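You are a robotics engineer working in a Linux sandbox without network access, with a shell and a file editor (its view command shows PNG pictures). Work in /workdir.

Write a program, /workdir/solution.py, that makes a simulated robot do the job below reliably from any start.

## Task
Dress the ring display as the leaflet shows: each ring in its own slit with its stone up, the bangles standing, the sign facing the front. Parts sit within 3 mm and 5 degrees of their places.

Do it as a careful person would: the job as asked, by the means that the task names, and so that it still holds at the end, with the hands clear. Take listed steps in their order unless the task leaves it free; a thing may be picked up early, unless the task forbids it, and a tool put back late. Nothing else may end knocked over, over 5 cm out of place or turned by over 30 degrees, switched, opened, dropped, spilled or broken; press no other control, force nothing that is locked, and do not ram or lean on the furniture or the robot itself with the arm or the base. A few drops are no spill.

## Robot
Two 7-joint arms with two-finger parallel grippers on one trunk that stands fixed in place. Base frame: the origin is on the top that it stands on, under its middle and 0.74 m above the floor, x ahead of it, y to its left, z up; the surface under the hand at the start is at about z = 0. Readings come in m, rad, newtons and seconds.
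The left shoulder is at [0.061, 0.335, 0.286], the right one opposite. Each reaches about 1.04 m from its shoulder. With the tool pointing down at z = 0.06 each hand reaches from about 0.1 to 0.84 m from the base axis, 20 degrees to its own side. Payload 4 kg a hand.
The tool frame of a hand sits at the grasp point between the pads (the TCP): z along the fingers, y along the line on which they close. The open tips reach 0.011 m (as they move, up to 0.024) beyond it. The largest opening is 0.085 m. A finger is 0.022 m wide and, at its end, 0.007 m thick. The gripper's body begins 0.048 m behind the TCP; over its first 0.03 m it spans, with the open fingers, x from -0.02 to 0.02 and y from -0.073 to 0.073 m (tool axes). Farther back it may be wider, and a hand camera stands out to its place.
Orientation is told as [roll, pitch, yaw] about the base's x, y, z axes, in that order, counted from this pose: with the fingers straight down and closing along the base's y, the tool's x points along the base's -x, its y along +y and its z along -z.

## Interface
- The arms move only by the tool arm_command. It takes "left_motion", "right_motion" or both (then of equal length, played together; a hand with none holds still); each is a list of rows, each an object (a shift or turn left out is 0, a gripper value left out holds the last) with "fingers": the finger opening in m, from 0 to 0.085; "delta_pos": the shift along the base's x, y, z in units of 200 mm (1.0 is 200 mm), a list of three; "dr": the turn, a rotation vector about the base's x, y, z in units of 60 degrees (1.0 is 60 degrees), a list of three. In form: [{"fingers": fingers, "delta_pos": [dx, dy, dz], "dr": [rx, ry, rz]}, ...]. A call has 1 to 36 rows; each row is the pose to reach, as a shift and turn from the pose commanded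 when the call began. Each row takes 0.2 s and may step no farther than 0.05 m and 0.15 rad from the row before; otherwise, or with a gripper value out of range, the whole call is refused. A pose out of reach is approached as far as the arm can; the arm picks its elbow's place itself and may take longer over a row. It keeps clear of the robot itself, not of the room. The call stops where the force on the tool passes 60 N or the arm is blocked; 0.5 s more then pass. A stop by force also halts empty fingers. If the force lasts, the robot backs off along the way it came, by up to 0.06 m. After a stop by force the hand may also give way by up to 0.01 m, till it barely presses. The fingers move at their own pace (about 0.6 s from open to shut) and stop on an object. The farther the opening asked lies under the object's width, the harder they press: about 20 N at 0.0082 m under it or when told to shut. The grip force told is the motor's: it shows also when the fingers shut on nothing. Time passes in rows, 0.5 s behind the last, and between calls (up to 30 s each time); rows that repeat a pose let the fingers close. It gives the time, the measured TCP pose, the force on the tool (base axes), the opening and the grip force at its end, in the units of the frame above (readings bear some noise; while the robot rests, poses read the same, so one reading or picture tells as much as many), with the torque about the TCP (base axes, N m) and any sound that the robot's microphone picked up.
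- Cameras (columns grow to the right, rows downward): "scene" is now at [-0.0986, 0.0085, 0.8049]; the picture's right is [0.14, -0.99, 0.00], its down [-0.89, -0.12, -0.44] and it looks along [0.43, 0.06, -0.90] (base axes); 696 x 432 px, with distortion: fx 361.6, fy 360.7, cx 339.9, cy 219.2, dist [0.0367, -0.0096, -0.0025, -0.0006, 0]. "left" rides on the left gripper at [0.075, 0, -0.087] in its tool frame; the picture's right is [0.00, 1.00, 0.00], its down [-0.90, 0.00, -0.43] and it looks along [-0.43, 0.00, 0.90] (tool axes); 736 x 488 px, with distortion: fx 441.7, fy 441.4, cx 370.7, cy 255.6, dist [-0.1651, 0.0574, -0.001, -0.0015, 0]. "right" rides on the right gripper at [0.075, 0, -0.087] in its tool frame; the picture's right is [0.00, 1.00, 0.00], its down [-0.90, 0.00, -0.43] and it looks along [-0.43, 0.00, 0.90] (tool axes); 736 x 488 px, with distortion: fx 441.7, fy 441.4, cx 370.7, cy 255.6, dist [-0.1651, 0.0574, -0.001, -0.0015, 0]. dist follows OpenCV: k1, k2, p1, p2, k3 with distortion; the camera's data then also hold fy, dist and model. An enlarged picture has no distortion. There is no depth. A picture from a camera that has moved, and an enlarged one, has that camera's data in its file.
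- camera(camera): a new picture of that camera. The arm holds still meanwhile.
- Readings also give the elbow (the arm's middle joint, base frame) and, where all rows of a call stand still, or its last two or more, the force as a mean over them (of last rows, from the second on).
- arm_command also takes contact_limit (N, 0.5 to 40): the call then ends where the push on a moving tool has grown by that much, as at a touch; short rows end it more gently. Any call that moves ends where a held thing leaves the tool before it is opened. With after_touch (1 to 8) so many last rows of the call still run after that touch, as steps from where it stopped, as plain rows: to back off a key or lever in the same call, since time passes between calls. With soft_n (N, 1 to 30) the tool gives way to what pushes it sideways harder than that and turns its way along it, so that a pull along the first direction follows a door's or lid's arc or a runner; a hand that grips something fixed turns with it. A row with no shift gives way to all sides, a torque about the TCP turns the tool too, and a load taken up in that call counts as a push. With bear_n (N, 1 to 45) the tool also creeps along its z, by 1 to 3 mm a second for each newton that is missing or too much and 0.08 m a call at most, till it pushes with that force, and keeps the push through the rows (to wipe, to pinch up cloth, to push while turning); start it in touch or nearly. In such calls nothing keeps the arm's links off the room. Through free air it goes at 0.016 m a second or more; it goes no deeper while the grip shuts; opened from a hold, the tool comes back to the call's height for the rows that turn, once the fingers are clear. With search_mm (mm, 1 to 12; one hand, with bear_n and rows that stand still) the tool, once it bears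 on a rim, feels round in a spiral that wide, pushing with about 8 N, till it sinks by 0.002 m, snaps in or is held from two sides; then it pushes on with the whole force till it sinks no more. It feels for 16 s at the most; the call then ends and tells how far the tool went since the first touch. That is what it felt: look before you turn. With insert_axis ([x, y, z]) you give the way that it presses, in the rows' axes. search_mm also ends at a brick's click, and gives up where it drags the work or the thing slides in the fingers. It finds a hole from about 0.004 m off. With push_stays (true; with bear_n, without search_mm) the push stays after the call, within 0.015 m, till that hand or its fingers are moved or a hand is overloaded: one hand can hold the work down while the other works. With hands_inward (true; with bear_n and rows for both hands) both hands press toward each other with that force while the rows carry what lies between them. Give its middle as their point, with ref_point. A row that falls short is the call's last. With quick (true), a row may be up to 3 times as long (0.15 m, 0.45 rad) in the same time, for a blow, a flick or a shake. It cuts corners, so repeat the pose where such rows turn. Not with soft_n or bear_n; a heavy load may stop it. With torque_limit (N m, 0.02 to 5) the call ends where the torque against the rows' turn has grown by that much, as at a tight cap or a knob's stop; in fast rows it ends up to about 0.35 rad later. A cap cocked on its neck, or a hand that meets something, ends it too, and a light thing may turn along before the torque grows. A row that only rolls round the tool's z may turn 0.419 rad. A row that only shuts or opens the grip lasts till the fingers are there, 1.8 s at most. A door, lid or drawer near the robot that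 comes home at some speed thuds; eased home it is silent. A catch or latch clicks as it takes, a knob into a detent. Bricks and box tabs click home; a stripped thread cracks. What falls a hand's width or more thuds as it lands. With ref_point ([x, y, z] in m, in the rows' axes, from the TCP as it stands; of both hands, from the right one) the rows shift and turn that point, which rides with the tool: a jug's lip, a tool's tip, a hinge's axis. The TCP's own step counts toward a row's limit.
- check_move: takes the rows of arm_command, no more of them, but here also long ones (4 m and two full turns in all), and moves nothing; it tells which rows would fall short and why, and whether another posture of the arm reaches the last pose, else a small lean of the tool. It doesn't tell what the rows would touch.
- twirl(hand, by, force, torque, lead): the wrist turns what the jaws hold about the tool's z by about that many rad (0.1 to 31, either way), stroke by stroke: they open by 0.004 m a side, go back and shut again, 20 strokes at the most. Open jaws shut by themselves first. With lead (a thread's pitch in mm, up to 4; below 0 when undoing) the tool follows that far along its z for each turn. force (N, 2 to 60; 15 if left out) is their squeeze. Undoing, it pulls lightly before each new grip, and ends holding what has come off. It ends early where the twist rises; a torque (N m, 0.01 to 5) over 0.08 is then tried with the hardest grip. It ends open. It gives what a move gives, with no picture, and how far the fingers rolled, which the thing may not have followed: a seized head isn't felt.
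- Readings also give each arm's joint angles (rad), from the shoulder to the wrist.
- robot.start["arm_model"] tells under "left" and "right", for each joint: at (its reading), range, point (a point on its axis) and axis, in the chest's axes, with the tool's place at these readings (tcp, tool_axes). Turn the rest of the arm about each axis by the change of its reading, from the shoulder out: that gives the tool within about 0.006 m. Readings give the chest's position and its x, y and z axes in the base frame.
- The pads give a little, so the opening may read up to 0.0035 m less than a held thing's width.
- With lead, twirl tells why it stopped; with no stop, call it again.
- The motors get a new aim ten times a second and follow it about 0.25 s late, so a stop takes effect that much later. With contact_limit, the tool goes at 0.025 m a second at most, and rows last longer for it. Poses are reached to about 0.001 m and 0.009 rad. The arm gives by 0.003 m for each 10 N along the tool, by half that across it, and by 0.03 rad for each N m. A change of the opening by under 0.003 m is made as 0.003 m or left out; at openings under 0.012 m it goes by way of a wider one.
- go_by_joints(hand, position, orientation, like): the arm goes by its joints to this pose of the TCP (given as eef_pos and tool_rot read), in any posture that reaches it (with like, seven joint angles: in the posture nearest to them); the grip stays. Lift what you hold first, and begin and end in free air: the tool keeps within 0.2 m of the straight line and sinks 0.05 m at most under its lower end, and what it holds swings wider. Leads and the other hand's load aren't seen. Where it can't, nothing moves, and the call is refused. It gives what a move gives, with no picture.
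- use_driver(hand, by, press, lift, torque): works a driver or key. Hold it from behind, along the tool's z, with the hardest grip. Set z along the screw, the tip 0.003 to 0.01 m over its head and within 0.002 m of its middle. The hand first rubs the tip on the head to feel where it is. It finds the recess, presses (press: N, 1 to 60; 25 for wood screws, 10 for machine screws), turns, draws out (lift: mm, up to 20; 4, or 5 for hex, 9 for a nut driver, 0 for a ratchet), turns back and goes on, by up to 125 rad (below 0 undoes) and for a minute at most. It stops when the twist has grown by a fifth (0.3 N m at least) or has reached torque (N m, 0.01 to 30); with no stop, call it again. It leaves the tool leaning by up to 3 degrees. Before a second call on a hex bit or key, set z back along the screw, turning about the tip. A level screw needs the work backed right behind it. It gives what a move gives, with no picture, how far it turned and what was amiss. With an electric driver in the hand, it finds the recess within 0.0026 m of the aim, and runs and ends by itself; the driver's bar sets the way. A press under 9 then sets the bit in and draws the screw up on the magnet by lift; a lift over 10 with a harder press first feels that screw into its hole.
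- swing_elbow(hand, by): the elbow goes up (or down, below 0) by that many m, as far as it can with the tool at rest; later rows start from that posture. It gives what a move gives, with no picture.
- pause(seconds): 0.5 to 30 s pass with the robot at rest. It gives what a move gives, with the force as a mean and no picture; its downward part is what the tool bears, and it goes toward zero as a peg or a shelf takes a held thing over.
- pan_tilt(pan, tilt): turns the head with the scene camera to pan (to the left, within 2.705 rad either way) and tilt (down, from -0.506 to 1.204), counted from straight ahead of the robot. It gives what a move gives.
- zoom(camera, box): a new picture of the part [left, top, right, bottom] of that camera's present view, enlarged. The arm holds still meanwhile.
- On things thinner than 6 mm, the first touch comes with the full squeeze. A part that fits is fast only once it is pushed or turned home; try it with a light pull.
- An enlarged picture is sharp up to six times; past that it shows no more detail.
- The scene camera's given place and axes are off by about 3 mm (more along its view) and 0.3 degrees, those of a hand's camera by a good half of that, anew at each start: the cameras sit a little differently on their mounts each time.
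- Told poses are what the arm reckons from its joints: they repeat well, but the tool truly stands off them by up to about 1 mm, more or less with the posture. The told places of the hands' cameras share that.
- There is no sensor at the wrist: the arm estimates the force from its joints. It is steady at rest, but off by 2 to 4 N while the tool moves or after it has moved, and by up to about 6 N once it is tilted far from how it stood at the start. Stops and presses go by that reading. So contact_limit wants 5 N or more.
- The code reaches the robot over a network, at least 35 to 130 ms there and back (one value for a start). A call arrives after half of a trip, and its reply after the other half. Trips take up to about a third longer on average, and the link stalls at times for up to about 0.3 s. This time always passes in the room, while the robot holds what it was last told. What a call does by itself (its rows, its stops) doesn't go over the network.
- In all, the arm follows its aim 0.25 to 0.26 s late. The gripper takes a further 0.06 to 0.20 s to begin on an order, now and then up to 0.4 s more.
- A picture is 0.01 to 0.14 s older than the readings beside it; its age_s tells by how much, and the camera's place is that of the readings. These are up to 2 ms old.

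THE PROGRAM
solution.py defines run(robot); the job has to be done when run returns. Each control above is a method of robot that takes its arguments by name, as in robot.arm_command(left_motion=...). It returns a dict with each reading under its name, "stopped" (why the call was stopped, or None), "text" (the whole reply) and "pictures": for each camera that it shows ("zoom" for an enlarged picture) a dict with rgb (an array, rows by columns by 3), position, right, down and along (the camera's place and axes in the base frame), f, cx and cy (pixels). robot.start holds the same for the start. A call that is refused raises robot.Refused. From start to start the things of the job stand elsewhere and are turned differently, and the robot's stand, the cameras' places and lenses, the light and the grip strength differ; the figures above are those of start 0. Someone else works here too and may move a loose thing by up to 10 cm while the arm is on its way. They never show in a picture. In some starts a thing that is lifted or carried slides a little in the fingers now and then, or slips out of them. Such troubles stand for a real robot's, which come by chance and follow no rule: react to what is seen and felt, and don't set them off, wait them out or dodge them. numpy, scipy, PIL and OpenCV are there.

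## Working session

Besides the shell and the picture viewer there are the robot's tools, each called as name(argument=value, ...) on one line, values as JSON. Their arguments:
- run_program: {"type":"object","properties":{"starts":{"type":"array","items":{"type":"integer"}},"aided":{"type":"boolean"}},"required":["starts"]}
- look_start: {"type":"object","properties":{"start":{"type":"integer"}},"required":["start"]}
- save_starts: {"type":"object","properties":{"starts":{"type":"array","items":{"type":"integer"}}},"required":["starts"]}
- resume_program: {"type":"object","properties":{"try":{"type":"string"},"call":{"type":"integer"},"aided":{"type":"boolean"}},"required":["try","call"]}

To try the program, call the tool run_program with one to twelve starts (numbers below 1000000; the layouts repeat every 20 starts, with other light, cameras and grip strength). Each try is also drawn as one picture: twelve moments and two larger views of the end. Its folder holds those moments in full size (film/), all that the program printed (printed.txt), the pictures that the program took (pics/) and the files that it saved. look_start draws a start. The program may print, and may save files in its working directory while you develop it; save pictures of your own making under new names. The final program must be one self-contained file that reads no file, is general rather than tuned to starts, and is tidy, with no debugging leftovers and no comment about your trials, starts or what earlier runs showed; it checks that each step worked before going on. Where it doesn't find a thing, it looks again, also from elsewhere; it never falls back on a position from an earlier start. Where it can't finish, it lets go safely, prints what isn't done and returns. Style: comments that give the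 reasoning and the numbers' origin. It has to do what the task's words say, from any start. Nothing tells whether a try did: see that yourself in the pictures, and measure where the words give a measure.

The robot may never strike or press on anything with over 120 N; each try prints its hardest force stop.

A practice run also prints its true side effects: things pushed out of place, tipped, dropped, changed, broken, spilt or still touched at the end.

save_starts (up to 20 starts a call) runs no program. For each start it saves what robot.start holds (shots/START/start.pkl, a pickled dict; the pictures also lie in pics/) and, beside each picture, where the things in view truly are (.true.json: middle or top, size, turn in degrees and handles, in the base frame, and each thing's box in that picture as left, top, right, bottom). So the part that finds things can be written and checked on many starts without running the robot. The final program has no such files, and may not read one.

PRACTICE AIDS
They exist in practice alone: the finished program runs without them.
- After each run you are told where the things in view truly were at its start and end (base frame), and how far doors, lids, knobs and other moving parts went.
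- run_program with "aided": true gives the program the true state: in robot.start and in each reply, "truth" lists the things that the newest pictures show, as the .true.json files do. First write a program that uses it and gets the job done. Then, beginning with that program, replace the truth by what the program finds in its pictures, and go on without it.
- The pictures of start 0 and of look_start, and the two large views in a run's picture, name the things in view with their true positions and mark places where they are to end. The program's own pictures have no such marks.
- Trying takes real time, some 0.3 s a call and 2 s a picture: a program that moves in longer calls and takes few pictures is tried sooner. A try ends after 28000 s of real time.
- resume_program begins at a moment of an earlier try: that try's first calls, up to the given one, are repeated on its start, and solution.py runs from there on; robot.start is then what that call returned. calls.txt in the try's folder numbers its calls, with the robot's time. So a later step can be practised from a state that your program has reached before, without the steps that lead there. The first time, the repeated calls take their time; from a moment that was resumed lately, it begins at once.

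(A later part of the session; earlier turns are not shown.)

```bash
cd /workdir && cat src/50_arm.py src/60_parts.py
```

```text
# ---------------------------------------------------------------- arms

# From the robot's arm model: the two long links, and the wrist's place in the tool frame.
UPPER_ARM, FOREARM, WRIST = 420.8, 314.3, np.array([0, 0, -309.5])
# The elbow's limits keep the wrist between 245 and 735 from the shoulder.
NEAREST, FARTHEST = 255, 718
WRIST_BEND = 2.04
HUB = (330, 0)      # well within the reach of both arms


class Arm:
    def __init__(self, robot, side):
        self.robot, self.side = robot, side
        self.shoulder = np.array([60., 330 if side == "left" else -330, 286])
        self.bias = np.zeros(3)     # brings this arm's readings into agreement with the stand's pose
        self.calibrated = self.parked = False
        self.load = self.hold = None    # the part in the fingers, and its pose in the tool frame
        self.failed = []            # tool poses that did not work out
        self.read(robot.start)
        self.aim = self.pose        # the commanded pose, from which rows are counted
        self.mount = inv(self.pose) @ told_camera(robot.start["pictures"][side])

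    def read(self, reply):
        turn = Rotation.from_euler("xyz", reply[self.side + "_tool_rot"]).as_rotvec()
        self.pose = pose(np.array(reply[self.side + "_eef_pos"]) * 1000 + self.bias, turn) @ DOWN
        self.gap = reply[self.side + "_finger_gap"] * 1000
        self.force = np.array(reply[self.side + "_wrist_force"])
        self.twist = np.pi - reply[self.side + "_joint angles"][6]
        if self.load:
            self.load.pose = self.pose @ self.hold

    def shift(self, by):
        """Take the tool to stand elsewhere than its readings say."""
        self.bias, self.pose, self.aim = self.bias + by, nudged(self.pose, by), nudged(self.aim, by)

    def body(self, tools):
        """The boxes of the hand and its load at each of the tool poses."""
        parts = [placed_boxes(tools @ self.hold, self.load.shape.solids)] if self.load else []
        return np.concatenate([placed_boxes(tools, hand_boxes(self.gap))] + parts, axis=-3)

    def rows(self, poses):
        rows, last = [], np.zeros(3)
        for shift, turn in zip((poses - self.aim)[:, :3, 3], rotvec(poses @ inv(self.aim))):
            # A turn has to count on past half a circle, not jump to the other sense.
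            last = min(turn, turn - 2 * np.pi * unit(turn), key=lambda option: norm(option - last))
            rows.append({"delta_pos": (shift / 200).tolist(), "dr": (last / (60 * DEG)).tolist()})
        return rows

    def command(self, rows, **options):
        try:
            reply = self.robot.arm_command(**{self.side + "_motion": rows}, **options)
        except self.robot.Refused as refusal:
            raise Trouble(f"the {self.side} arm refused: {refusal}") from None
        self.read(reply)
        return reply["stopped"]

    def follow(self, poses, touch=None):
        """Pass through the poses. Returns whether a touch of that many N ended it early."""
        options = {"contact_limit": touch} if touch else {}
        self.parked = False
        while len(poses):
            leg, poses = poses[:36], poses[36:]
            stopped = self.command(self.rows(leg), **options)
            touched = bool(stopped) and "as much as was asked" in stopped
            distance, angle = apart(leg[-1], self.pose)
            lost = touched or stopped or distance > (4 if touch else 2.5) or angle > 2 * DEG
            if touched:
                # The commanded pose stays on the line, as far along as the tool got.
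                way = between(self.aim, leg[-1], 0.1)
                self.aim = way[apart(way, self.pose)[0].argmin()]
            elif lost:
                self.aim = self.pose
            else:
                # The tool scatters about the commanded pose, so a reading corrects that only in part.
                share = 0 if touch else 0.25
                self.aim = nudged(leg[-1], share * (self.pose - leg[-1])[:3, 3], share * rotvec(self.pose @ inv(leg[-1])))
            if self.load and (self.gap < self.shut_at / 2 or stopped and "left the tool" in stopped):
                part, self.load = self.load, None
                part.lose()
                raise Trouble(f"the {part.name} slipped out of the fingers")
            if touched:
                return True
            if lost:
                raise Trouble(f"the {self.side} arm stopped short: {stopped or 'out of reach'}")
        return False

    def go(self, goal, step=45, touch=None):
        return self.follow(between(self.aim, goal, step), touch)

    def fingers(self, gap):
        self.command([{"fingers": float(np.clip(gap, 0, OPEN)) / 1000}])

    def picture(self):
        # The arm creeps on by some tenths of a mm after a move.
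        self.read(self.robot.pause(seconds=0.5))
        return self.robot.camera(camera=self.side)["pictures"][self.side]

    def view(self, picture, fingers=False):
        view = View.of(picture, self.pose @ self.mount)
        if not fingers:
            for a_box in finger_boxes(self.gap):
                view.blank(apply(self.pose, corners(a_box)), 2)
        return view

    def look(self):
        return self.view(self.picture())

    def calibrate(self, picture):
        """Correct the camera's place on the tool by where the open fingers show. That puts
        its error near zero just where it matters, between the fingertips."""
        found = fit(finger_outline(self.gap), [self.view(picture, True)], self.pose, 2.5, 0.01 * DEG, tries=60)
        if found.quality > 0.55:
            self.mount = inv(found.pose) @ self.pose @ self.mount
        return found.quality > 0.55

    def posture(self, tools):
        """For tool poses, with the elbow up: the room left to the reach's limits in mm, and
        the last joint's angle, which cannot pass through 0."""
        out = tools[:, :3, :3] @ WRIST + tools[:, :3, 3] - self.shoulder
        span = norm(out, axis=1, keepdims=True)
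        ahead = (span ** 2 + UPPER_ARM ** 2 - FOREARM ** 2) / (2 * span)
        up = unit(Z - unit(out) * unit(out)[:, 2:])
        elbow = ahead * unit(out) + np.sqrt(np.maximum(UPPER_ARM ** 2 - ahead ** 2, 0)) * up
        hinge = np.cross(out - elbow, tools[:, :3, 2])
        bend = angle_between(out - elbow, tools[:, :3, 2])
        room = np.min([span[:, 0] - NEAREST, FARTHEST - span[:, 0], 200 * (WRIST_BEND - bend)], 0)
        twist = np.arctan2(-np.sum(hinge * tools[:, :3, 0], 1), np.sum(hinge * tools[:, :3, 1], 1))
        return room, twist % (2 * np.pi)

    def effort(self, tools):
        """What speaks against tool poses: nearness to the arm's limits, and earlier failures.
        The arm moves its elbow as it likes, which shifts the last joint by up to 0.35 rad."""
        room, twist = self.posture(tools)
        ease = np.minimum(room, 100 * (np.pi - abs(twist - np.pi) - 0.35))
        cost = np.where(ease > 0, np.maximum(50 - ease, 0) / 8 + 0.3 * abs(twist - np.pi), np.inf)
        for failure in self.failed:
            distance, angle = apart(failure, tools)
            cost += 5 * np.exp(-(distance / 50) ** 2 - (angle / (25 * DEG)) ** 2)
        return cost

    def pulled_into_reach(self, tools):
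        """A path's poses, shifted level so that the wrist is neither too near nor too far."""
        out = tools[:, :3, :3] @ WRIST + tools[:, :3, 3] - self.shoulder
        radius, span = norm(out[:, :2], axis=1), norm(out, axis=1)
        near, far = (np.sqrt(np.maximum(limit ** 2 - out[:, 2] ** 2, 0))
                     for limit in (min(NEAREST, *span[[0, -1]]), max(FARTHEST, *span[[0, -1]])))
        # Close over the shoulder the first joint would have to whip round.
        wanted = np.clip(radius, np.maximum(near, min(215, *radius[[0, -1]])), far)
        return nudged(tools, out * (1, 1, 0) * (wanted / radius - 1)[:, None])

    def path(self, stops, goal):
        """Poses through the stops (x, y, z and the share of the turn made by then), turning
        to the goal the way round that the last joint allows."""
        leans = [swing(-Z, end[:3, 2]) for end in (self.aim, goal)]
        yaws = [rotvec(pose(turn=-lean) @ end @ DOWN)[2] for lean, end in zip(leans, (self.aim, goal))]

        def poses_for(yaw):
            angle = abs(yaw) + norm(leans[1] - leans[0])
            legs = [np.linspace(a, b, int(max(norm(b[:3] - a[:3]) / 14, angle * (b - a)[3] / 0.06)) + 1, False)
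                    for a, b in zip(stops, stops[1:])]
            places, share = np.split(np.vstack(legs + [stops[-1]]), [3], axis=1)
            return self.pulled_into_reach(pose(places, leans[0] + share * (leans[1] - leans[0]))
                                          @ pose(turn=Z * (yaws[0] + share * yaw)) @ DOWN)

        short = (yaws[1] - yaws[0] + np.pi) % (2 * np.pi) - np.pi
        twist = np.unwrap(self.posture(poses_for(short))[1])
        twist += 2 * np.pi * round((self.twist - twist[0]) / (2 * np.pi))
        return poses_for(short - 2 * np.pi * np.floor(twist[-1] / (2 * np.pi)))[1:]

    def route(self, goal, obstacles):
        """The lowest way to the goal that keeps the hand and its load clear of the obstacles:
        straight, else over them, else by way of the hub, where there is room to turn."""
        ends = np.array([self.aim, goal])
        clear_ends = clearance(self.body(ends), obstacles, 13)
        start, end = ends[:, :3, 3]
        for lift, detour in sorted(itertools.product((0, 15, 30, 50, 75, 110, 160, 230), (False, True)),
                                   key=lambda way: way[0] + 70 * way[1]):
            first, last = np.maximum((start[2], end[2]), min(start[2], end[2]) + lift)
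            middle = [(*HUB, first, 0), (*HUB, last, 1)] if detour else []
            poses = self.path(np.array([(*start, 0), (*start[:2], first, 0), *middle,
                                        (*end[:2], last, 1), (*end, 1)]), goal)
            # The hand may start and end close to things, but must gain room as it leaves them.
            from_ends = norm(poses[:, None, :3, 3] - ends[:, :3, 3], axis=2)
            wanted = np.minimum((clear_ends - 1 + 0.1 * from_ends).min(1), 12)
            if (clearance(self.body(poses), obstacles, 13) >= wanted).all():
                poses = thinned(self.aim, poses)
                if self.reaches(poses):
                    return poses
        return None

    def reaches(self, poses):
        """Whether the robot itself expects to get through the poses."""
        picked = poses[np.linspace(0, len(poses) - 1, min(len(poses), 36)).round().astype(int)]
        reply = self.robot.check_move(**{self.side + "_motion": self.rows(picked)})
        return "fall short" not in reply["text"]


def thinned(start, poses):
    """As few of the poses as the limits of a row allow. The arm cuts corners, so these come twice."""
    kept, skipped = [start], []
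    for one, following in zip(poses, poses[1:]):
        skipped.append(one[:3, 3])
        distance, angle = apart(kept[-1], following)
        heading = unit((following - kept[-1])[:3, 3])
        aside = norm(np.cross(np.array(skipped) - kept[-1][:3, 3], heading), axis=1).max()
        if distance > 45 or angle > 0.13 or aside > 2:
            corner = angle_between((one - kept[-1])[:3, 3], (following - one)[:3, 3]) > 45 * DEG
            kept.extend(list(between(kept[-1], one)) + [one] * int(corner))
            skipped = []
    return np.array(kept[1:] + list(between(kept[-1], poses[-1])))


# ---------------------------------------------------------------- parts and their places

@dataclass(eq=False)
class Grip:
    tool: np.ndarray        # the tool's pose in the part's frame, with the fingers shut on it
    width: float
    cost: float = 0
    flat: bool = False      # the part lies so flat that the fingertips first feel for the ground


def pinches(point, closing, down, width, depth, cost=0, leans=(0,), flat=False):
    """Grips at a point, with the camera on either side. The fingers reach `depth` past the
    point; where they lean about the closing line, their leading corner does."""
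    grips = []
    for lean, side in itertools.product(np.array(leans) * DEG, (1, -1)):
        tool = pose(point)
        tool[:3, :3] = np.column_stack([side * np.cross(closing, down), side * closing, down])
        inset = (depth - 11 * abs(np.sin(lean))) / np.cos(lean)
        grips.append(Grip(tool @ pose(turn=lean * Y) @ pose((inset - tip(width)) * Z), width, cost, flat))
    return grips


def stances(turns, count, height, span=2 * np.pi):
    """Each of the turns at `count` headings."""
    headings = pose(height * Z, np.linspace(0, span, count, endpoint=False)[:, None] * Z)
    return (headings[:, None] @ pose(turn=turns).reshape(-1, 4, 4)).reshape(-1, 4, 4)


@dataclass(eq=False)
class Kind:
    shape: Shape
    grips: list
    stances: np.ndarray     # how it may be found lying about
    rests: np.ndarray       # how it can be laid down, on ground at z = 0
    blur: float = 5         # px for the search: about a tenth of its size
    least: float = 0.42     # the least quality of a true fit in a hand's camera
    homes: list = field(default_factory=list)       # its slots in the holders, on the stand
    sunk: float = 0         # how deep it stands in these
    turns: np.ndarray = field(default_factory=lambda: pose(turn=[0 * Z, np.pi * Z]))    # that leave it alike


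LEANS = (-36, -24, -12, 0, 12, 24, 36)


def box_kind(shape, grips):
    """Such parts lie level, or tilted across the board's edge."""
    half = -shape.bounds[0, 2]
    return Kind(shape, grips, stances(np.array([-13, 0, 13])[:, None] * DEG * X, 30, half + 7, np.pi),
                stances(0 * Z, 4, half, np.pi))


def ring_kind(shape, head, width):
    """A ring goes into its slit held by the head; the fingertips must end above the band's
    shoulders. A lying ring rests on its head and the far side of its band."""
    grips = [grip for lean in LEANS for aside in (-6, 0, 6)
             for grip in pinches((aside, 0, head), Y, -Z, width,
                                 3.3 * np.cos(lean * DEG) ** 3 + 11 * abs(np.sin(lean * DEG)),
                                 abs(aside) / 3 + abs(lean) / 12, (lean,))
             if abs(grip.tool[:3, 0] @ ((aside, 0, 0))) < 7 and (aside == 0 or lean == 0)]
    slope = (width / 2 - 1.8) / (head + 10.3)
    lying = pose((1.55 + 10.3 * slope) * Z, (np.pi / 2 - slope) * Y)
    ahead, _, up = lying[:3, :3]
    depth = lying[2, 3] - 0.5
    for angle in (-30, 0, 30):
        turn = pose(turn=up * angle * DEG)[:3, :3]
        grips += pinches(turn @ ahead * -5, turn @ Y, -up, 20.6, depth, abs(angle) / 15, flat=True)
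    for aside in (-5, 0, 5):
        grips += pinches(3.2 * ahead + aside * Y, ahead, -up, 27, depth, 3 + abs(aside) / 5, flat=True)
    tilts = np.array([80, 55, 30])[:, None] * DEG * Y
    return Kind(shape, grips, np.vstack([stances(tilts, 24, 13), stances(0 * Z, 8, 25, np.pi)]),
                stances(0 * Z, 8, 0) @ lying, blur=1.8, least=0.3, sunk=9,
                homes=[holder + (x, 0, 1.3) for holder in RING_HOLDERS for x in HOLDER_SLITS])


FRAMES = box_kind(FRAME, [grip for x in (0, 15, 30) for grip in pinches((x, 0, 9.1), Y, -Z, 44.7, 10, x / 12, LEANS)]
                  + [grip for x in (0, 25) for grip in pinches((x, 21.3, 9.1), Y, -Z, 2.1, 10, 6 + x / 12, LEANS)]
                  + pinches((47.85, 0, 9.1), X, -Z, 2.1, 10, 7, LEANS[1:-1]))
PADS = box_kind(PAD, [grip for x in (0, 15, 30) for grip in pinches((x, 0, 9), Y, -Z, 39, 7, x / 10, LEANS)])
BLOCKS = box_kind(BLOCK, [grip for x in (0, 12, 22) for grip in pinches((x, 0, 13), Y, -Z, 58, 14, x / 8, LEANS)]
                  + [grip for y in (0, 15) for grip in pinches((0, y, 13), X, -Z, 70, 14, 1 + y / 8, LEANS)])
RINGS, PEARL_RINGS = ring_kind(RING, 13.3, 12.4), ring_kind(PEARL_RING, 13.9, 10)
BANGLES = Kind(BANGLE,
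               pinches(30.7 * Z, X, -Z, 6, 14)
               + pinches(-4 * Z, Y, X, 61.4, 2.5, flat=True) + pinches(-29.7 * Z, Z, X, 4, 2.5, 3, flat=True),
               np.vstack([stances(np.pi / 2 * Y, 1, 10), stances([72 * DEG * Y, 55 * DEG * Y, 0 * Y], 12, 22)]),
               stances(np.pi / 2 * Y, 1, 3), blur=3, least=0.35, sunk=13,
               homes=[BANGLE_HOLDER + (x, 0, 20.3) for x in HOLDER_SLOTS],
               turns=(pose(turn=[0 * Z, np.pi * Z])[:, None]
                      @ pose(turn=np.arange(0, 360, 3)[:, None] * DEG * X)).reshape(-1, 4, 4))
FACE_UP_OR_DOWN = [np.pi / 2 * Y, -np.pi / 2 * Y]
SIGNS = Kind(SIGN,
             [grip for y in (-15, 0, 15) for grip in pinches((0, y, 37.5), X, -Z, 3, 18, abs(y) / 8, LEANS[1:-1])]
             + [grip for down in (X, -X) for grip in pinches(-5 * Z, Y, down, 70, 1, flat=True)
                + pinches(0 * Z, Z, down, 75, 1, 3, flat=True)],
             stances(FACE_UP_OR_DOWN + [72 * DEG * Y, -72 * DEG * Y], 36, 12), stances(FACE_UP_OR_DOWN, 8, 1.5),
             blur=3, sunk=10, homes=[SIGN_HOLDER + (0, 0, 22.5)], turns=np.eye(4)[None])

# Red, green and blue of the stones and bangles, as shares of those of the deck's top.
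COLOURS = {"orange": (0.93, 0.59, 0.33), "red": (0.84, 0.35, 0.39), "pink": (0.91, 0.53, 0.78),
           "pearl": (1.11, 1.2, 1.44), "black": (0.38, 0.33, 0.36), "purple": (0.63, 0.4, 0.99),
           "green": (0.39, 0.72, 0.5), "blue": (0.38, 0.44, 0.96),
           "gold": (0.87, 0.79, 0.66), "silver": (0.83, 0.82, 0.86)}


@dataclass(eq=False)
class Thing:
    name: str
    shape: Shape
    pose: np.ndarray = None     # None while it is not known

    def solids(self):
        return placed_boxes(self.pose, self.shape.solids)


@dataclass(eq=False)
class Place:
    host: Thing
    offset: np.ndarray          # the part's pose in the host's frame
    depth: float = 0            # how far it goes in below the rim
    drop: float = 0             # how far above its seat the fingers have to let it go
    cost: float = 0

    @property
    def pose(self):
        return self.host.pose @ self.offset


class Part(Thing):
    def __init__(self, name, kind, place):
        super().__init__(name, kind.shape)
        self.kind, self.place = kind, place
        self.colour, self.sort = COLOURS.get(name.split()[0]), name.split()[-1]
        self.checked = False    # whether a hand's camera has seen it where it is
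        self.last = None        # where it was before it was lost
        self.missed = []        # where a hand's camera has looked for it in vain

    def lose(self):
        if self.pose is not None:
            self.last, self.pose, self.checked = self.pose, None, False

    def take_best(self, tries, least):
        """Take the pose of the best-backed of some fits, if that is backed well enough."""
        for evidence, found in tries:
            if evidence > least:
                least, self.pose = evidence, found.pose

    def alike(self, at):
        """That one of the poses which look the same as `at` that is nearest to its own."""
        poses = at @ self.kind.turns
        return poses[apart(poses, self.pose)[1].argmin()]

    def sits(self):
        """Whether it is in its place, with a margin for the cameras' error."""
        if self.pose is None or self.place.host.pose is None:
            return False
        distance, angle = apart(self.alike(self.place.pose), self.pose)
        return distance < 2.3 and angle < 3.8 * DEG


def leaflet_steps(stand):
    """The parts with their places, in the leaflet's order. Its rows run from front to back."""
    frames = [Part("frame", FRAMES, Place(stand, pose((*recess.mean(0)[:2], 4.5)), 5)) for recess in FRAME_RECESSES]
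    pads = [Part("pad", PADS, Place(frame, pose(3.5 * Z), 14.6, 4.5)) for frame in frames]
    rows = ("orange", "red", "pink", "pearl"), ("black", "purple", "green", "blue")
    rings = [Part(stone + " ring", PEARL_RINGS if stone == "pearl" else RINGS, Place(pad, pose((x, 0, 10)), 9.3))
             for pad, row in zip(pads, rows) for stone, x in zip(row, SLITS)]
    block = Part("block", BLOCKS, Place(stand, pose((*BLOCK_RECESS.mean(0)[:2], 8)), 5))
    bangles = [Part(metal + " bangle", BANGLES, Place(block, pose((x, 0, 31.3)), 12.4))
               for metal, x in zip(("gold", "silver"), BANGLE_SLOTS)]
    sign = Part("sign", SIGNS, Place(stand, pose(SOCKET + 38.5 * Z), 10))
    return frames + pads + rings + [block] + bangles + [sign]
```

```bash
cd /workdir && cat src/70_table.py src/80_planner.py
```

```text
# ---------------------------------------------------------------- what is on the table

WORK_AREA = (40, -640, 560, 580)
# The table top, the arms' pedestals and the head's mast.
FIXED = [box((-200, 900), 900, (-50, 0)), box((-70, 35), 40, (0, 900))] + [
    part + (60, y, 0) for y in (-330, 330) for part in (box(48, 24, (0, 345)), box(36, 36, (0, 345)), box(24, 48, (0, 345)))]


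class Table:
    def __init__(self, robot):
        self.robot = robot
        self.stand, self.leaflet, self.basket = Thing("stand", STAND), Thing("leaflet", LEAFLET), Thing("basket", BASKET)
        self.parts = leaflet_steps(self.stand)

    def things(self, without=None):
        return [thing for thing in [self.stand, self.leaflet, self.basket] + self.parts
                if thing.pose is not None and thing is not without]

    def near(self, point, without=None):
        """The things that can hide some of a part at this point."""
        return [thing for thing in self.things(without) if norm(thing.pose[:3, 3] - point) < thing.shape.radius + 90]

    def obstacles(self, without=None):
        if self.stand.pose is None:
            # Before the first look: nothing stands over 120 high but the leaflet at the back.
            room = placed_boxes(np.eye(4), np.array([box((0, 900), 900, (0, 120)), box((400, 900), 450, (0, 270))]))
        else:
            # The table stands in a corner, with walls to the left and behind.
            room = placed_boxes(self.stand.pose, np.array([box(900, (640, 900), 900), box((430, 900), 900, 900)]))
        return np.vstack([placed_boxes(np.eye(4), np.array(FIXED)), room]
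                         + [thing.solids() for thing in self.things(without)])

    def clutter(self, without):
        """The obstacles that stand above the felt."""
        solids = self.obstacles(without)
        return solids[solids[:, 0, 2] > DECK_TOP + FELT]

    def zoom(self, wide, points):
        pixels = wide.project(points) - BORDER
        size = np.array(wide.usable.shape[::-1]) - 2 * BORDER
        corner_box = [*np.clip(pixels.min(0), 0, size - 20), *np.clip(pixels.max(0), 20, size)]
        return View.of(self.robot.zoom(camera="scene", box=[int(edge) for edge in corner_box])["pictures"]["zoom"])

    def survey(self):
        """Look over the table with the scene camera: check what is known, find what is not."""
        self.robot.pan_tilt(pan=0., tilt=1.2)
        wide = View.of(self.robot.camera(camera="scene")["pictures"]["scene"])
        xs, ys = np.linspace(*WORK_AREA[::2], 3), np.linspace(*WORK_AREA[1::2], 5)
        tiles = [self.zoom(wide, corners(box((x0 - 12, x1 + 12), (y0 - 12, y1 + 12), (20, 20))))
                 for x0, x1 in zip(xs, xs[1:]) for y0, y1 in zip(ys, ys[1:])]
        view = overhead(tiles, WORK_AREA, 20, 0.7)
        guesses = sweep(DECK, view, pose(DECK_TOP * Z, np.arange(-45, 46, 5)[:, None] * DEG * Z), 8)[:3]
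        found = fit(STAND, [view], guesses, 5, DEG) if guesses else None
        if found is None or found.quality < 0.45:
            raise Trouble("the deck is not to be seen")
        if self.stand.pose is None:
            # The camera judges distance worst, but the stand is known to lie flat on the table.
            self.stand.pose = pose(view.at_height(view.project(found.pose[None, :3, 3])[0], np.array(DECK_TOP)),
                                   rotvec(found.pose) * Z)
        correction = self.stand.pose @ inv(found.pose)
        if self.leaflet.pose is None:
            behind = self.zoom(wide, apply(self.stand.pose, corners(box((150, 360), 330, (-20, 260)))))
            behind.camera, wide.camera = correction @ behind.camera, correction @ wide.camera
            self.find_neighbours(behind, wide)
        view.camera = correction @ view.camera
        view = overhead([view], WORK_AREA, 20, 0.7)
        self.white = self.deck_colour(view)
        self.blank_neighbours(view)
        for part in self.parts:
            if part.pose is not None:
                evidence, found = self.weigh(part, view, part.pose)
                if found.coverage > 0.25 and (evidence < 0.07 or apart(found.pose, part.pose)[0] > 2.5):
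                    part.lose()
        self.search(view)

    def find_neighbours(self, behind, wide):
        """The leaflet leans back by 30 degrees behind the board; the basket is to its right."""
        def spread(xs, ys, z):
            return self.stand.pose @ np.array([pose((x, y, z - DECK_TOP), turn * DEG * Z)
                                               for x in xs for y in ys for turn in (-6, 0, 6)])

        guesses = spread(range(170, 261, 30), range(-150, 151, 30), 2) @ pose(turn=29 * DEG * Y)
        self.leaflet.pose = fit(LEAFLET, [behind], guesses, (20, 20, 2), (0.01, 0.02, 0.07)).pose
        guesses = spread(range(95, 216, 30), range(-560, -469, 30), 0)
        self.basket.pose = fit(BASKET, [wide], guesses, (20, 20, 2), (0.005, 0.005, 0.07)).pose

    def blank_neighbours(self, view):
        view.blank(apply(self.leaflet.pose, corners(box(0, 212, (-2, 303)))))
        view.blank(apply(self.basket.pose, corners(box(136, 111, (0, 90)))))

    def deck_colour(self, view):
        """The median colour of the deck's rim, which no part covers."""
        pixels = view.project(apply(self.stand.pose, rim(box(69, 116, 0), 5)[:, :3]))
        return np.median(lookup(view.rgb, pixels[view.shows(pixels)]), axis=0)

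    def match(self, part, view, at):
        """How like the part's own the colour at that pose is."""
        return likeness(tint(view, part.shape, at), self.white * part.colour) if part.colour else 1

    def weigh(self, part, view, guess, shift=0.8, turn=2 * DEG, tries=12):
        """Fit a part near a guess, and tell how much speaks for its being there."""
        found = fit(part.shape, [view], guess, shift, turn, self.near(guess[:3, 3], part), tries)
        doubt = 0.08 * sum(norm(found.pose[:3, 3] - at) < 12 for at in part.missed)
        return found.score + (TINT * self.match(part, view, found.pose) if part.colour else 0) - doubt, found

    def vacant(self, part, at):
        """Whether a part at this pose would be clear of the other parts, slots aside."""
        others = [other for other in self.parts if other.pose is not None and other is not part]
        hosts = [other for other in others if other.shape is part.place.host.shape
                 and norm(at[:2, 3] - other.pose[:2, 3]) < other.shape.radius]
        solids = [other.solids() for other in others if other not in hosts]
        return not solids or clearance(placed_boxes(at[None], part.shape.solids), np.vstack(solids), 1)[0] > -2

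    def seats(self, part):
        """The free places, in the holders and on the deck, that are made for such a part."""
        places = [Place(self.stand, pose(home), part.kind.sunk) for home in part.kind.homes]
        places += [other.place for other in self.parts
                   if other.sort == part.sort and other.place.host.pose is not None]
        return [place for place in places if self.vacant(part, place.pose)]

    def search(self, view):
        """Look for the lost parts in an overhead view: in the slots first, then anywhere."""
        view = unexplained(view, [Thing("deck", DECK, self.stand.pose)])
        for part in self.parts:
            if part.pose is None and part.kind.homes:
                part.take_best([self.weigh(part, view, seat.pose) for seat in self.seats(part)
                                if self.match(part, view, seat.pose) > 0.4], 0.15)
        for part in self.parts:
            if part.pose is None:
                rest = unexplained(view, [other for other in self.parts if other.pose is not None])
                colour = self.white * part.colour if part.colour else None
                hints = sweep(part.shape, rest, part.kind.stances, part.kind.blur, colour)[:12]
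                rough = [self.weigh(part, rest, self.rested(part, hint, view.eye), (3, 3, 1.5), 6 * DEG)
                         for hint in hints]
                # A closer try at the first hint and at the best two of the rough fits.
                rough = rough[:1] + sorted(rough[1:], key=lambda one: -one[0])[:2]
                tries = [self.weigh(part, rest, self.rested(part, found.pose, view.eye), (3, 3, 1.5), 8 * DEG, 60)
                         for _, found in rough] + [self.weigh(part, rest, seat.pose) for seat in self.seats(part)]
                part.take_best([one for one in tries if self.vacant(part, one[1].pose)], 0.13)

    def rested(self, part, guess, eye):
        """The guess moved along the line of sight until the part rests on something."""
        way = unit(guess[:3, 3] - eye)
        poses = nudged(guess, np.arange(25, -60, -1)[:, None] * way)
        free = clearance(placed_boxes(poses, part.shape.solids), self.obstacles(part), 1) > -1.5
        return poses[free.argmax()] if free.any() else guess


# ---------------------------------------------------------------- choosing grips

@dataclass
class Plan:
    """An arm and a grip, with the part's poses, among its look-alikes, that the grip refers to."""
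    arm: Arm
    grip: Grip
    start: np.ndarray
    goal: np.ndarray
    place: Place = None
    handed_by: "Plan" = None    # the other arm's share: it brings the part to `start`


def hand_room(tools, gap, obstacles):
    """The room round a hand at these poses. It is taken 2 mm back, since it may well end
    near the ground, but not near a wall."""
    return clearance(placed_boxes(tools @ pose(-2 * Z), hand_boxes(gap)), obstacles, 5)


def opening(tool, width, obstacles):
    """As wide an opening round a part as its neighbours allow."""
    gaps = [min(width + 2 * spare, OPEN) for spare in (6, 5, 4, 3, 2)]
    rooms = [hand_room(tool[None], gap, obstacles)[0] for gap in gaps]
    return next(gap for gap, room in zip(gaps, rooms) if room > min(2.5, rooms[-1] - 0.4))


class Planner:
    def __init__(self, table, arms):
        self.table, self.arms = table, arms

    def rate(self, part, poses, grips, steepest=45 * DEG):
        """The cost of each arm's holding the part at each pose by each grip; inf where it cannot."""
        tools = (poses[:, None] @ np.array([grip.tool for grip in grips])).reshape(-1, 4, 4)
        widths = np.tile([grip.width for grip in grips], len(poses))
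        lean = angle_between(tools[:, :3, 2], -Z)
        costs = np.full((len(self.arms), len(tools)), np.inf)
        upright = lean < steepest
        if upright.any():
            costs[:, upright] = [arm.effort(tools[upright]) + (lean[upright] / (15 * DEG)) ** 2 for arm in self.arms]
        obstacles, possible = self.table.obstacles(part), np.isfinite(costs).any(0)
        for width in set(widths[possible]):
            which = possible & (widths == width)
            room = hand_room(tools[which], width + 4, obstacles)
            costs[:, which] += np.where(room > 1, 1.5 * (5 - room), np.inf)
        return costs.reshape(len(self.arms), len(poses), len(grips))

    def ends(self, part, places, grips):
        """For each arm and grip the least cost of putting the part in one of the places,
        with the part's pose and the place for that."""
        turns = part.kind.turns
        poses = np.vstack([nudged(place.pose, place.drop * Z) @ turns for place in places])
        costs = self.rate(part, poses, grips) + np.repeat([place.cost for place in places], len(turns))[:, None]
        best = costs.argmin(1)
        return costs.min(1), poses[best], np.array(places)[best // len(turns)]

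    def plan(self, part, places, handover=True):
        """The best way to bring the part to one of the places, or None."""
        grips, poses = part.kind.grips, part.pose @ part.kind.turns
        costs = self.rate(part, poses, grips)
        # An arm that is at work goes on, unless the other does clearly better.
        taking = costs.min(1) + [grip.cost for grip in grips] + [[2 * arm.parked] for arm in self.arms]
        starts = poses[costs.argmin(1)]
        putting, goals, chosen = self.ends(part, places, grips)
        if np.isfinite(taking + putting).any():
            arm, grip = best = np.unravel_index((taking + putting).argmin(), taking.shape)
            return Plan(self.arms[arm], grips[grip], starts[best], goals[best], chosen[best])
        if not handover:
            return None
        both = taking[:, :, None] + (putting + [grip.cost for grip in grips])[::-1, None]
        for rank in np.argsort(both, axis=None)[:60]:
            giver, first, second = np.unravel_index(rank, both.shape)
            taker = 1 - giver
            if np.isinf(both[giver, first, second]):
                break
            meeting = self.meeting(part, giver, grips[first], grips[second])
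            if meeting is not None:
                return Plan(self.arms[taker], grips[second], meeting, goals[taker, second], chosen[taker, second],
                            Plan(self.arms[giver], grips[first], starts[giver, first], meeting))
        return None

    def meeting(self, part, giver, first, second):
        """A pose in the air at which one hand can take the part from the other, or None.
        The hands form a V, each leaning toward its own side."""
        ways = first.tool[:3, 2], second.tool[:3, 2]
        hands = placed_boxes(second.tool[None], hand_boxes(second.width + 10)), placed_boxes(first.tool, hand_boxes(first.width + 8))
        if not 60 * DEG < angle_between(*ways) < 120 * DEG or clearance(*hands, 5)[0] < 2.5:
            return None
        up, left = -unit(ways[0] + ways[1]), unit(ways[1] - ways[0]) * np.sign(self.arms[giver].shoulder[1])
        level = np.eye(4)
        level[:3, :3] = [np.cross(left, up), left, up]
        poses = np.array([pose((x, y, z), turn * DEG * Z) @ level for x in (260, 310, 360) for y in (-70, 0, 70)
                          for z in (90, 120, 160, 200) for turn in (-25, 0, 25)])
        costs = self.rate(part, poses, [first, second], 65 * DEG)
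        costs = costs[giver, :, 0] + costs[1 - giver, :, 1] + poses[:, 2, 3] / 40
        # Both hands need room to come and go.
        obstacles = self.table.obstacles(part)
        for grip in (first, second):
            costs[clearance(placed_boxes(poses @ grip.tool, hand_boxes(OPEN)), obstacles, 20) < 15] = np.inf
        return poses[costs.argmin()] if np.isfinite(costs).any() else None

    def refuges(self, part):
        """Where a part can wait: in a free slot of its holder, or lying in the open on the felt."""
        stand = self.table.stand
        places = [seat for seat in self.table.seats(part) if seat.host is stand and part.kind.homes]
        spots = pose([(x, y, FELT + 3) for x in range(-50, 101, 25) for y in range(-300, 301, 25)])
        room = clearance(placed_boxes(stand.pose @ spots, box(1, 1, 1)[None]), self.table.clutter(part), 110)
        room -= 0.03 * norm(apply(stand.pose, spots[:, :3, 3])[:, :2] - HUB, axis=1)
        for spot in np.argsort(-room)[:3]:
            if room[spot] > part.shape.radius - 5:
                places += [Place(stand, nudged(spots[spot], -3 * Z) @ rest, cost=4) for rest in part.kind.rests]
        return places
```

```bash
cd /workdir && cat src/90_job.py dev/hook.py
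```

```text
# ---------------------------------------------------------------- the job

TOUCH = 6       # N; the force reading wanders by up to 4 while the tool moves


class Job:
    def __init__(self, robot):
        self.table = Table(robot)
        self.arms = [Arm(robot, side) for side in ("left", "right")]
        self.planner = Planner(self.table, self.arms)

    # ---- getting about

    def other(self, arm):
        return self.arms[arm is self.arms[0]]

    def obstacles(self, arm, without=None):
        other = self.other(arm)
        return np.vstack([self.table.obstacles(without or arm.load), placed_boxes(other.pose, hand_boxes(other.gap))])

    def travel(self, arm, goal):
        poses = arm.route(goal, self.obstacles(arm))
        if poses is None:
            arm.failed.append(goal)
            raise Trouble(f"no way for the {arm.side} arm")
        arm.follow(poses)

    def park(self, arm):
        """High at its own side, out of the way of the other arm and of the scene camera."""
        for x, y, z, turn in itertools.product((240, 300), (455, 380), (450,), (np.pi, 0)):
            if not arm.parked:
                poses = arm.route(pose((x, np.sign(arm.shoulder[1]) * y, z), turn * Z) @ DOWN, self.obstacles(arm))
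                if poses is not None:
                    arm.follow(poses)
                    arm.parked = True
        if not arm.parked:
            raise Trouble(f"the {arm.side} arm cannot get out of the way")

    def wake(self, arm):
        """Before an arm's first work its camera is checked against its fingers and the deck."""
        if not arm.calibrated:
            self.park(self.other(arm))
            arm.fingers(OPEN)
            self.travel(arm, self.table.stand.pose @ pose((-10, 0, 75), np.pi * Z) @ DOWN)
            for gap in (OPEN, 60, 40):
                arm.fingers(gap)
                picture = arm.picture()
                if arm.calibrate(picture):
                    break
            arm.calibrated = self.anchor(arm, arm.view(picture), 5)
            if not arm.calibrated:
                raise Trouble(f"the {arm.side} camera does not make out the deck")

    # ---- seeing

    def hiding(self, arm, point, without):
        """What may hide something near a point from an arm's camera."""
        other = self.other(arm)
        hand = [] if other.parked else [Thing("hand", Shape([BAND], finger_boxes(other.gap)), other.pose)]
        return self.table.near(point, without) + hand

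    def anchor(self, arm, view, slack=1.2):
        """Bring the view and the arm's readings into agreement with the stand, if enough of it shows."""
        stand = self.table.stand
        others = [part for part in self.table.parts if part.pose is not None and norm((part.pose - arm.pose)[:3, 3]) < 250]
        found = fit(STAND, [view], stand.pose, slack, 0.25 * DEG, others, tries=int(10 * slack))
        if found.quality < 0.45 or found.coverage < 0.08:
            return False
        correction = stand.pose @ inv(found.pose)
        view.camera = correction @ view.camera
        arm.shift((correction @ arm.pose - arm.pose)[:3, 3])
        return True

    def see(self, arm, part, views, shift, turn):
        """Measure a part in an arm's views; it is lost if it is not there."""
        found = fit(part.shape, views, part.pose, shift, turn, self.hiding(arm, part.pose[:3, 3], part), tries=60)
        if found.quality < part.kind.least or found.coverage < 0.1:
            part.missed.append(part.pose[:3, 3])
            part.lose()
            raise Trouble(f"the {part.name} is not where it was")
        part.pose, part.checked = found.pose, True

    def see_load(self, arm, view):
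        """Measure how the part lies in the fingers. They fix it sideways, but it can slide between them."""
        part = arm.load
        fits = [fit(part.shape, [view], arm.pose @ arm.hold, (slide, 0.6, slide), np.array([1.5, tilt, 1.5]) * DEG,
                    tries=tries, axes=arm.pose[:3, :3]) for slide, tilt, tries in ((1, 2, 24), (6, 12, 90))]
        found = fits[int(fits[1].score > fits[0].score + 0.03)]
        if found.quality < part.kind.least:
            raise Trouble(f"the {part.name} is not to be seen between the fingers")
        arm.hold, part.pose = inv(arm.pose) @ found.pose, found.pose

    def find_lost(self):
        """Survey the table; then go over it with a hand's camera for what is still missing."""
        for arm in self.arms:
            self.park(arm)
        self.table.survey()
        lost = [part for part in self.table.parts if part.pose is None]
        last = np.reshape([part.last[:2, 3] for part in lost if part.last is not None] or HUB, (-1, 2))
        spots = sorted(itertools.product((220, 400), range(-450, 451, 180)), key=lambda spot: norm(last - spot, axis=1).min())
        for x, y in spots:
            if all(part.pose is not None for part in lost):
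                return
            self.search_from(x, y)

    def search_from(self, x, y):
        tools = pose((x, y, 190), np.arange(8)[:, None] * np.pi / 4 * Z) @ DOWN
        costs = np.array([arm.effort(tools) + 2 * arm.parked for arm in self.arms])
        costs[:, hand_room(tools, OPEN, self.table.obstacles()) < 5] = np.inf
        if np.isfinite(costs).any():
            which, tool = np.unravel_index(costs.argmin(), costs.shape)
            arm = self.arms[which]
            self.wake(arm)
            self.park(self.other(arm))
            arm.fingers(OPEN)
            self.travel(arm, tools[tool])
            view = overhead([arm.look()], (x - 220, y - 220, x + 220, y + 220), 20, 0.7)
            self.table.blank_neighbours(view)
            self.table.search(view)

    # ---- handling

    def approach(self, arm, part, grip):
        """Come up to the part in two steps, measuring it at each. Returns the tool's pose for the grip."""
        gap = opening(part.pose @ grip.tool, grip.width, self.obstacles(arm, part))
        arm.fingers(gap)
        # How far the tool has to stand back for the fingertips to be clear of the part.
        clear = tip(gap) - apply(inv(grip.tool), np.vstack([corners(solid) for solid in part.shape.solids]))[:, 2].min()
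        clear = min(clear, 25) + 5
        self.travel(arm, part.pose @ grip.tool @ pose(-(clear + 28) * Z))
        views = [arm.look()]
        self.anchor(arm, views[0])
        self.see(arm, part, views, *((1.5, 4 * DEG) if part.checked else (3, 7 * DEG)))
        if not part.sits():
            part.pose = part.alike(part.pose)
            self.check_room(arm, part, part.pose @ grip.tool, gap)
            arm.go(part.pose @ grip.tool @ pose(-clear * Z), 15)
            self.see(arm, part, views + [arm.look()], 1, 3 * DEG)
        return part.pose @ grip.tool

    def check_room(self, arm, part, tool, gap):
        if hand_room(tool[None], gap, self.obstacles(arm, part))[0] < 0.3:
            arm.failed.append(tool)
            raise Trouble(f"no room for the fingers at the {part.name}")

    def grasp(self, arm, part, grip, tool):
        # The fingertips swing forward as they shut.
        swing_out = tip(grip.width) - tip(arm.gap)
        touched = arm.go(tool @ pose((swing_out + 2.5) * grip.flat * Z), 2, TOUCH)
        short = (inv(arm.pose) @ tool)[2, 3]
        if touched and short > 1.5:
            arm.go(arm.aim @ pose(-20 * Z), 10)
            arm.failed.append(tool)
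            part.lose()
            raise Trouble(f"the fingers met something on their way to the {part.name}")
        if touched or grip.flat:
            arm.go(arm.aim @ pose(((inv(arm.aim) @ arm.pose)[2, 3] - swing_out - 0.5) * Z))
        gap = arm.gap
        arm.fingers(0)
        if not grip.width - max(3.5, 0) < arm.gap < grip.width + 2 or arm.gap < 0.8:
            arm.fingers(gap)
            arm.go(arm.aim @ pose(-25 * Z), 10)
            arm.failed.append(tool)
            part.checked = False
            raise Trouble(f"the fingers did not shut on the {part.name} as they should")
        # The fingers centre the part and square it to themselves.
        closing = inv(part.pose) @ arm.pose
        hold = pose(turn=swing(inv(closing)[:3, :3] @ grip.tool[:3, 1], Y)) @ inv(closing)
        hold[:3, 3] = inv(closing)[:3, 3]
        hold[1, 3] = inv(grip.tool)[1, 3]
        arm.load, arm.hold, arm.shut_at, part.checked = part, hold, arm.gap, False

    def lift(self, arm):
        """Slowly out of its slot, then above whatever may lie about."""
        part = arm.load
        lowest = apply(part.pose, corners(part.shape.bounds))[:, 2].min()
        arm.go(nudged(arm.aim, 14 * Z), 4)
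        arm.go(nudged(arm.aim, max(44 - lowest, 22) * Z - 14 * Z), 15)

    def take(self, plan, part):
        part.pose = plan.start
        tool = self.approach(plan.arm, part, plan.grip)
        if not part.sits():
            self.grasp(plan.arm, part, plan.grip, tool)

    def release(self, arm):
        part, tool = arm.load, arm.pose
        gap = opening(tool, arm.gap + 1, self.obstacles(arm))
        arm.load = None
        arm.fingers(max(gap, 13))
        arm.go(arm.aim @ pose(-30 * Z), 10)

    def put(self, arm, place, goal):
        """Bring the load into the place, let it go and see how it sits."""
        part = arm.load
        part.pose, held = goal, part.pose
        turn = inv(place.pose) @ part.alike(place.pose)
        part.pose = held

        def tool_at(height):
            return nudged(place.pose @ turn, height * Z) @ inv(arm.hold)

        hover = place.depth + 12
        self.travel(arm, tool_at(hover))
        for attempt in range(6):
            view = arm.look()
            self.anchor(arm, view)
            self.see_load(arm, view)
            turn = inv(place.pose) @ part.alike(place.pose)
            self.check_room(arm, part, tool_at(place.drop), arm.gap + 4)
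            distance, angle = apart(arm.pose, tool_at(hover))
            if (distance > 3 or angle > 3 * DEG) and attempt < 3:
                arm.go(tool_at(hover), 10)
                continue
            arm.go(tool_at(place.depth + 3), 5)
            arm.go(tool_at(place.drop - (0 if place.drop else 3)), 1.5, TOUCH)
            if part.pose[2, 3] < place.pose[2, 3] + place.drop + 2.2:
                break
            arm.go(nudged(arm.aim, (place.pose - part.pose)[2, 3] * Z + hover * Z), 5)
        else:
            arm.failed.append(tool_at(0))
            raise Trouble(f"the {part.name} does not go in")
        self.release(arm)
        part.pose = nudged(part.pose, -place.drop * Z)
        view = arm.look()
        self.anchor(arm, view)
        self.see(arm, part, [view], 1.2, 3 * DEG)

    def move(self, part, plan):
        first = plan.handed_by or plan
        for arm in {plan.arm, first.arm}:
            self.wake(arm)
        self.park(self.other(first.arm))
        self.take(first, part)
        if not first.arm.load:
            return
        self.lift(first.arm)
        if plan.handed_by:
            self.hand_over(part, first.arm, plan)
        self.put(plan.arm, plan.place, plan.goal)

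    def hand_over(self, part, giver, plan):
        self.travel(giver, plan.start @ inv(giver.hold))
        self.see_load(giver, giver.look())
        giver.load = None
        try:
            self.grasp(plan.arm, part, plan.grip, self.approach(plan.arm, part, plan.grip))
        finally:
            giver.load = part
        self.release(giver)
        self.park(giver)

    def dress(self, part):
        plan = self.planner.plan(part, [part.place]) or self.planner.plan(part, self.planner.refuges(part), False)
        if plan is None:
            raise Trouble(f"no grip on the {part.name}")
        self.move(part, plan)

    def put_down(self):
        for arm in self.arms:
            if arm.load:
                part = arm.load
                places = self.planner.refuges(part)
                costs, goals, chosen = self.planner.ends(part, places, [Grip(inv(arm.hold), arm.gap)])
                which = self.arms.index(arm)
                if np.isfinite(costs[which, 0]):
                    self.put(arm, chosen[which, 0], goals[which, 0])

    def undone(self):
        return [part for part in self.table.parts if not (part.checked and part.sits())]

    def run(self):
        for _ in range(30):
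            try:
                self.put_down()
                if not self.undone():
                    self.find_lost()
                    if not self.undone():
                        return
                if any(part.pose is None for part in self.table.parts):
                    self.find_lost()
                if self.undone()[0].pose is None:
                    break
                self.dress(self.undone()[0])
            except Trouble as trouble:
                print(trouble)
        print("Not done:", ", ".join(part.name for part in self.undone()))


def run(robot):
    Job(robot).run()


# ---- development only
import pickle as _pk, time as _tm, traceback as _tb
_EV = []
class _Rec:
    def __init__(s, robot): s._r = robot; s.start = robot.start; s.Refused = robot.Refused; s.log = [('start', {}, robot.start)]; s.t = 0
    def __getattr__(s, name):
        def call(**kw):
            try: r = getattr(s._r, name)(**kw)
            except s.Refused as e:
                s.log.append((name, kw, 'REFUSED ' + str(e))); _note('REFUSED', name, e); raise
            q = dict(r); s.t = r.get('time', s.t)
            q['pictures'] = {k: dict(p, rgb=cv2.imencode('.png', p['rgb'])[1]) for k, p in (r.get('pictures') or {}).items() if name in ('camera', 'zoom')}
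            s.log.append((name, kw, q))
            if name == 'check_move' and 'fall short' in r['text']: _note('  check:', r['text'][:260].replace('\n', ' '))
            return r
        return call
def _sh(T): return 'None' if T is None else '(%.1f %.1f %.1f|%.1f %.1f %.1f)' % (*T[:3, 3], *Rotation.from_matrix(T[:3, :3]).as_euler('xyz', True))
def _note(*a): _EV.append('%4d %6.1f ' % (len(_REC.log) - 1, _REC.t) + ' '.join(map(str, a))); open('events.txt', 'a').write(_EV[-1] + '\n')
def _wrap(cls, name, after=None, before=None):
    f = getattr(cls, name)
    def g(self, *a, **k):
        b = before(self, *a, **k) if before else None
        if isinstance(b, str): _note(b)
        try: r = f(self, *a, **k)
        except Trouble as e:
            if not hasattr(e, 'told'): e.told = 1; _note('TROUBLE', e)
            raise
        if after:
            m = after(self, r, b, *a, **k)
            if m: _note(m)
        return r
    setattr(cls, name, g)
_fit = fit; _FITS = []
def fit(shape, views, guesses, *a, **k):
    r = _fit(shape, views, guesses, *a, **k); _FITS.append(r); return r
_q = lambda i=-1: 'q%.2f c%.2f s%.2f' % (_FITS[i].quality, _FITS[i].coverage, _FITS[i].score)
def _rel(part):
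    if part.pose is None or part.place.host.pose is None: return ''
    d = inv(part.alike(part.place.pose)) @ part.pose
    return 'off ' + _sh(d) if norm(d[:3, 3]) < 30 else ''
_wrap(Job, 'move', before=lambda s, p, pl: 'MOVE %s %s %s w%.0f c%.1f tool %s -> %s %s' % (p.name, _sh(p.pose), pl.arm.side, pl.grip.width, pl.grip.cost, _sh((pl.handed_by or pl).start @ (pl.handed_by or pl).grip.tool @ DOWN), _sh(pl.goal @ pl.grip.tool @ DOWN), ('HANDOVER at ' + _sh(pl.start) if pl.handed_by else '') + ('' if pl.place is p.place else ' REFUGE')))
_wrap(Job, 'anchor', after=lambda s, r, b, arm, *a: '  anchor %s %s %s bias %s' % (arm.side, r, _q(), arm.bias.round(1)))
_wrap(Job, 'see', before=lambda s, arm, p, *a: p.pose, after=lambda s, r, b, arm, p, *a: '  see %s %s d %s %s %s' % (p.name, _sh(p.pose), _sh(inv(b) @ p.pose), _q(), _rel(p)))
_wrap(Job, 'see_load', before=lambda s, arm, v: arm.hold, after=lambda s, r, b, arm, v: '  load d %s %s / %s %s' % (_sh(inv(b) @ arm.hold), _q(-2), _q(), _rel(arm.load)))
_wrap(Job, 'grasp', after=lambda s, r, b, arm, p, g, t: '  grasp gap %.1f err %s' % (arm.gap, _sh(inv(t) @ arm.pose)))
_wrap(Job, 'release', before=lambda s, arm: '  release %s F %s' % (_rel(arm.load), arm.force))
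_wrap(Job, 'travel'); _wrap(Job, 'park'); _wrap(Job, 'put'); _wrap(Job, 'dress')
_wrap(Arm, 'follow', after=lambda s, r, b, *a, **k: '  touch F %s %s' % (s.force, _rel(s.load) if s.load else '') if r else None)
_wrap(Arm, 'calibrate', after=lambda s, r, b, p: '  calibrate %s %s %s' % (s.side, _q(), s.mount[:3, 3].round(2)))
_wrap(Table, 'survey', after=lambda s, r, b: 'SURVEY ' + _sh(s.stand.pose) + ' ' + '; '.join('%s %s' % (p.name, _sh(p.pose)) for p in s.parts if not p.checked))
_wrap(Part, 'lose', before=lambda s: '  lose %s %s' % (s.name, _q() if _FITS else ''))
_run = run
def run(robot):
    global _REC
    np.set_printoptions(precision=1, suppress=True, linewidth=200)
    _REC = _Rec(robot); t = _tm.time(); open('events.txt', 'w')
    try: _run(_REC)
    except Exception: _note(_tb.format_exc()); raise
    finally:
        _note('END real %.0f cpu %.0f' % (_tm.time() - t, _tm.process_time()))
        if not getattr(robot, 'replay', 0): _pk.dump(_REC.log, open('log.pkl', 'wb'))
```

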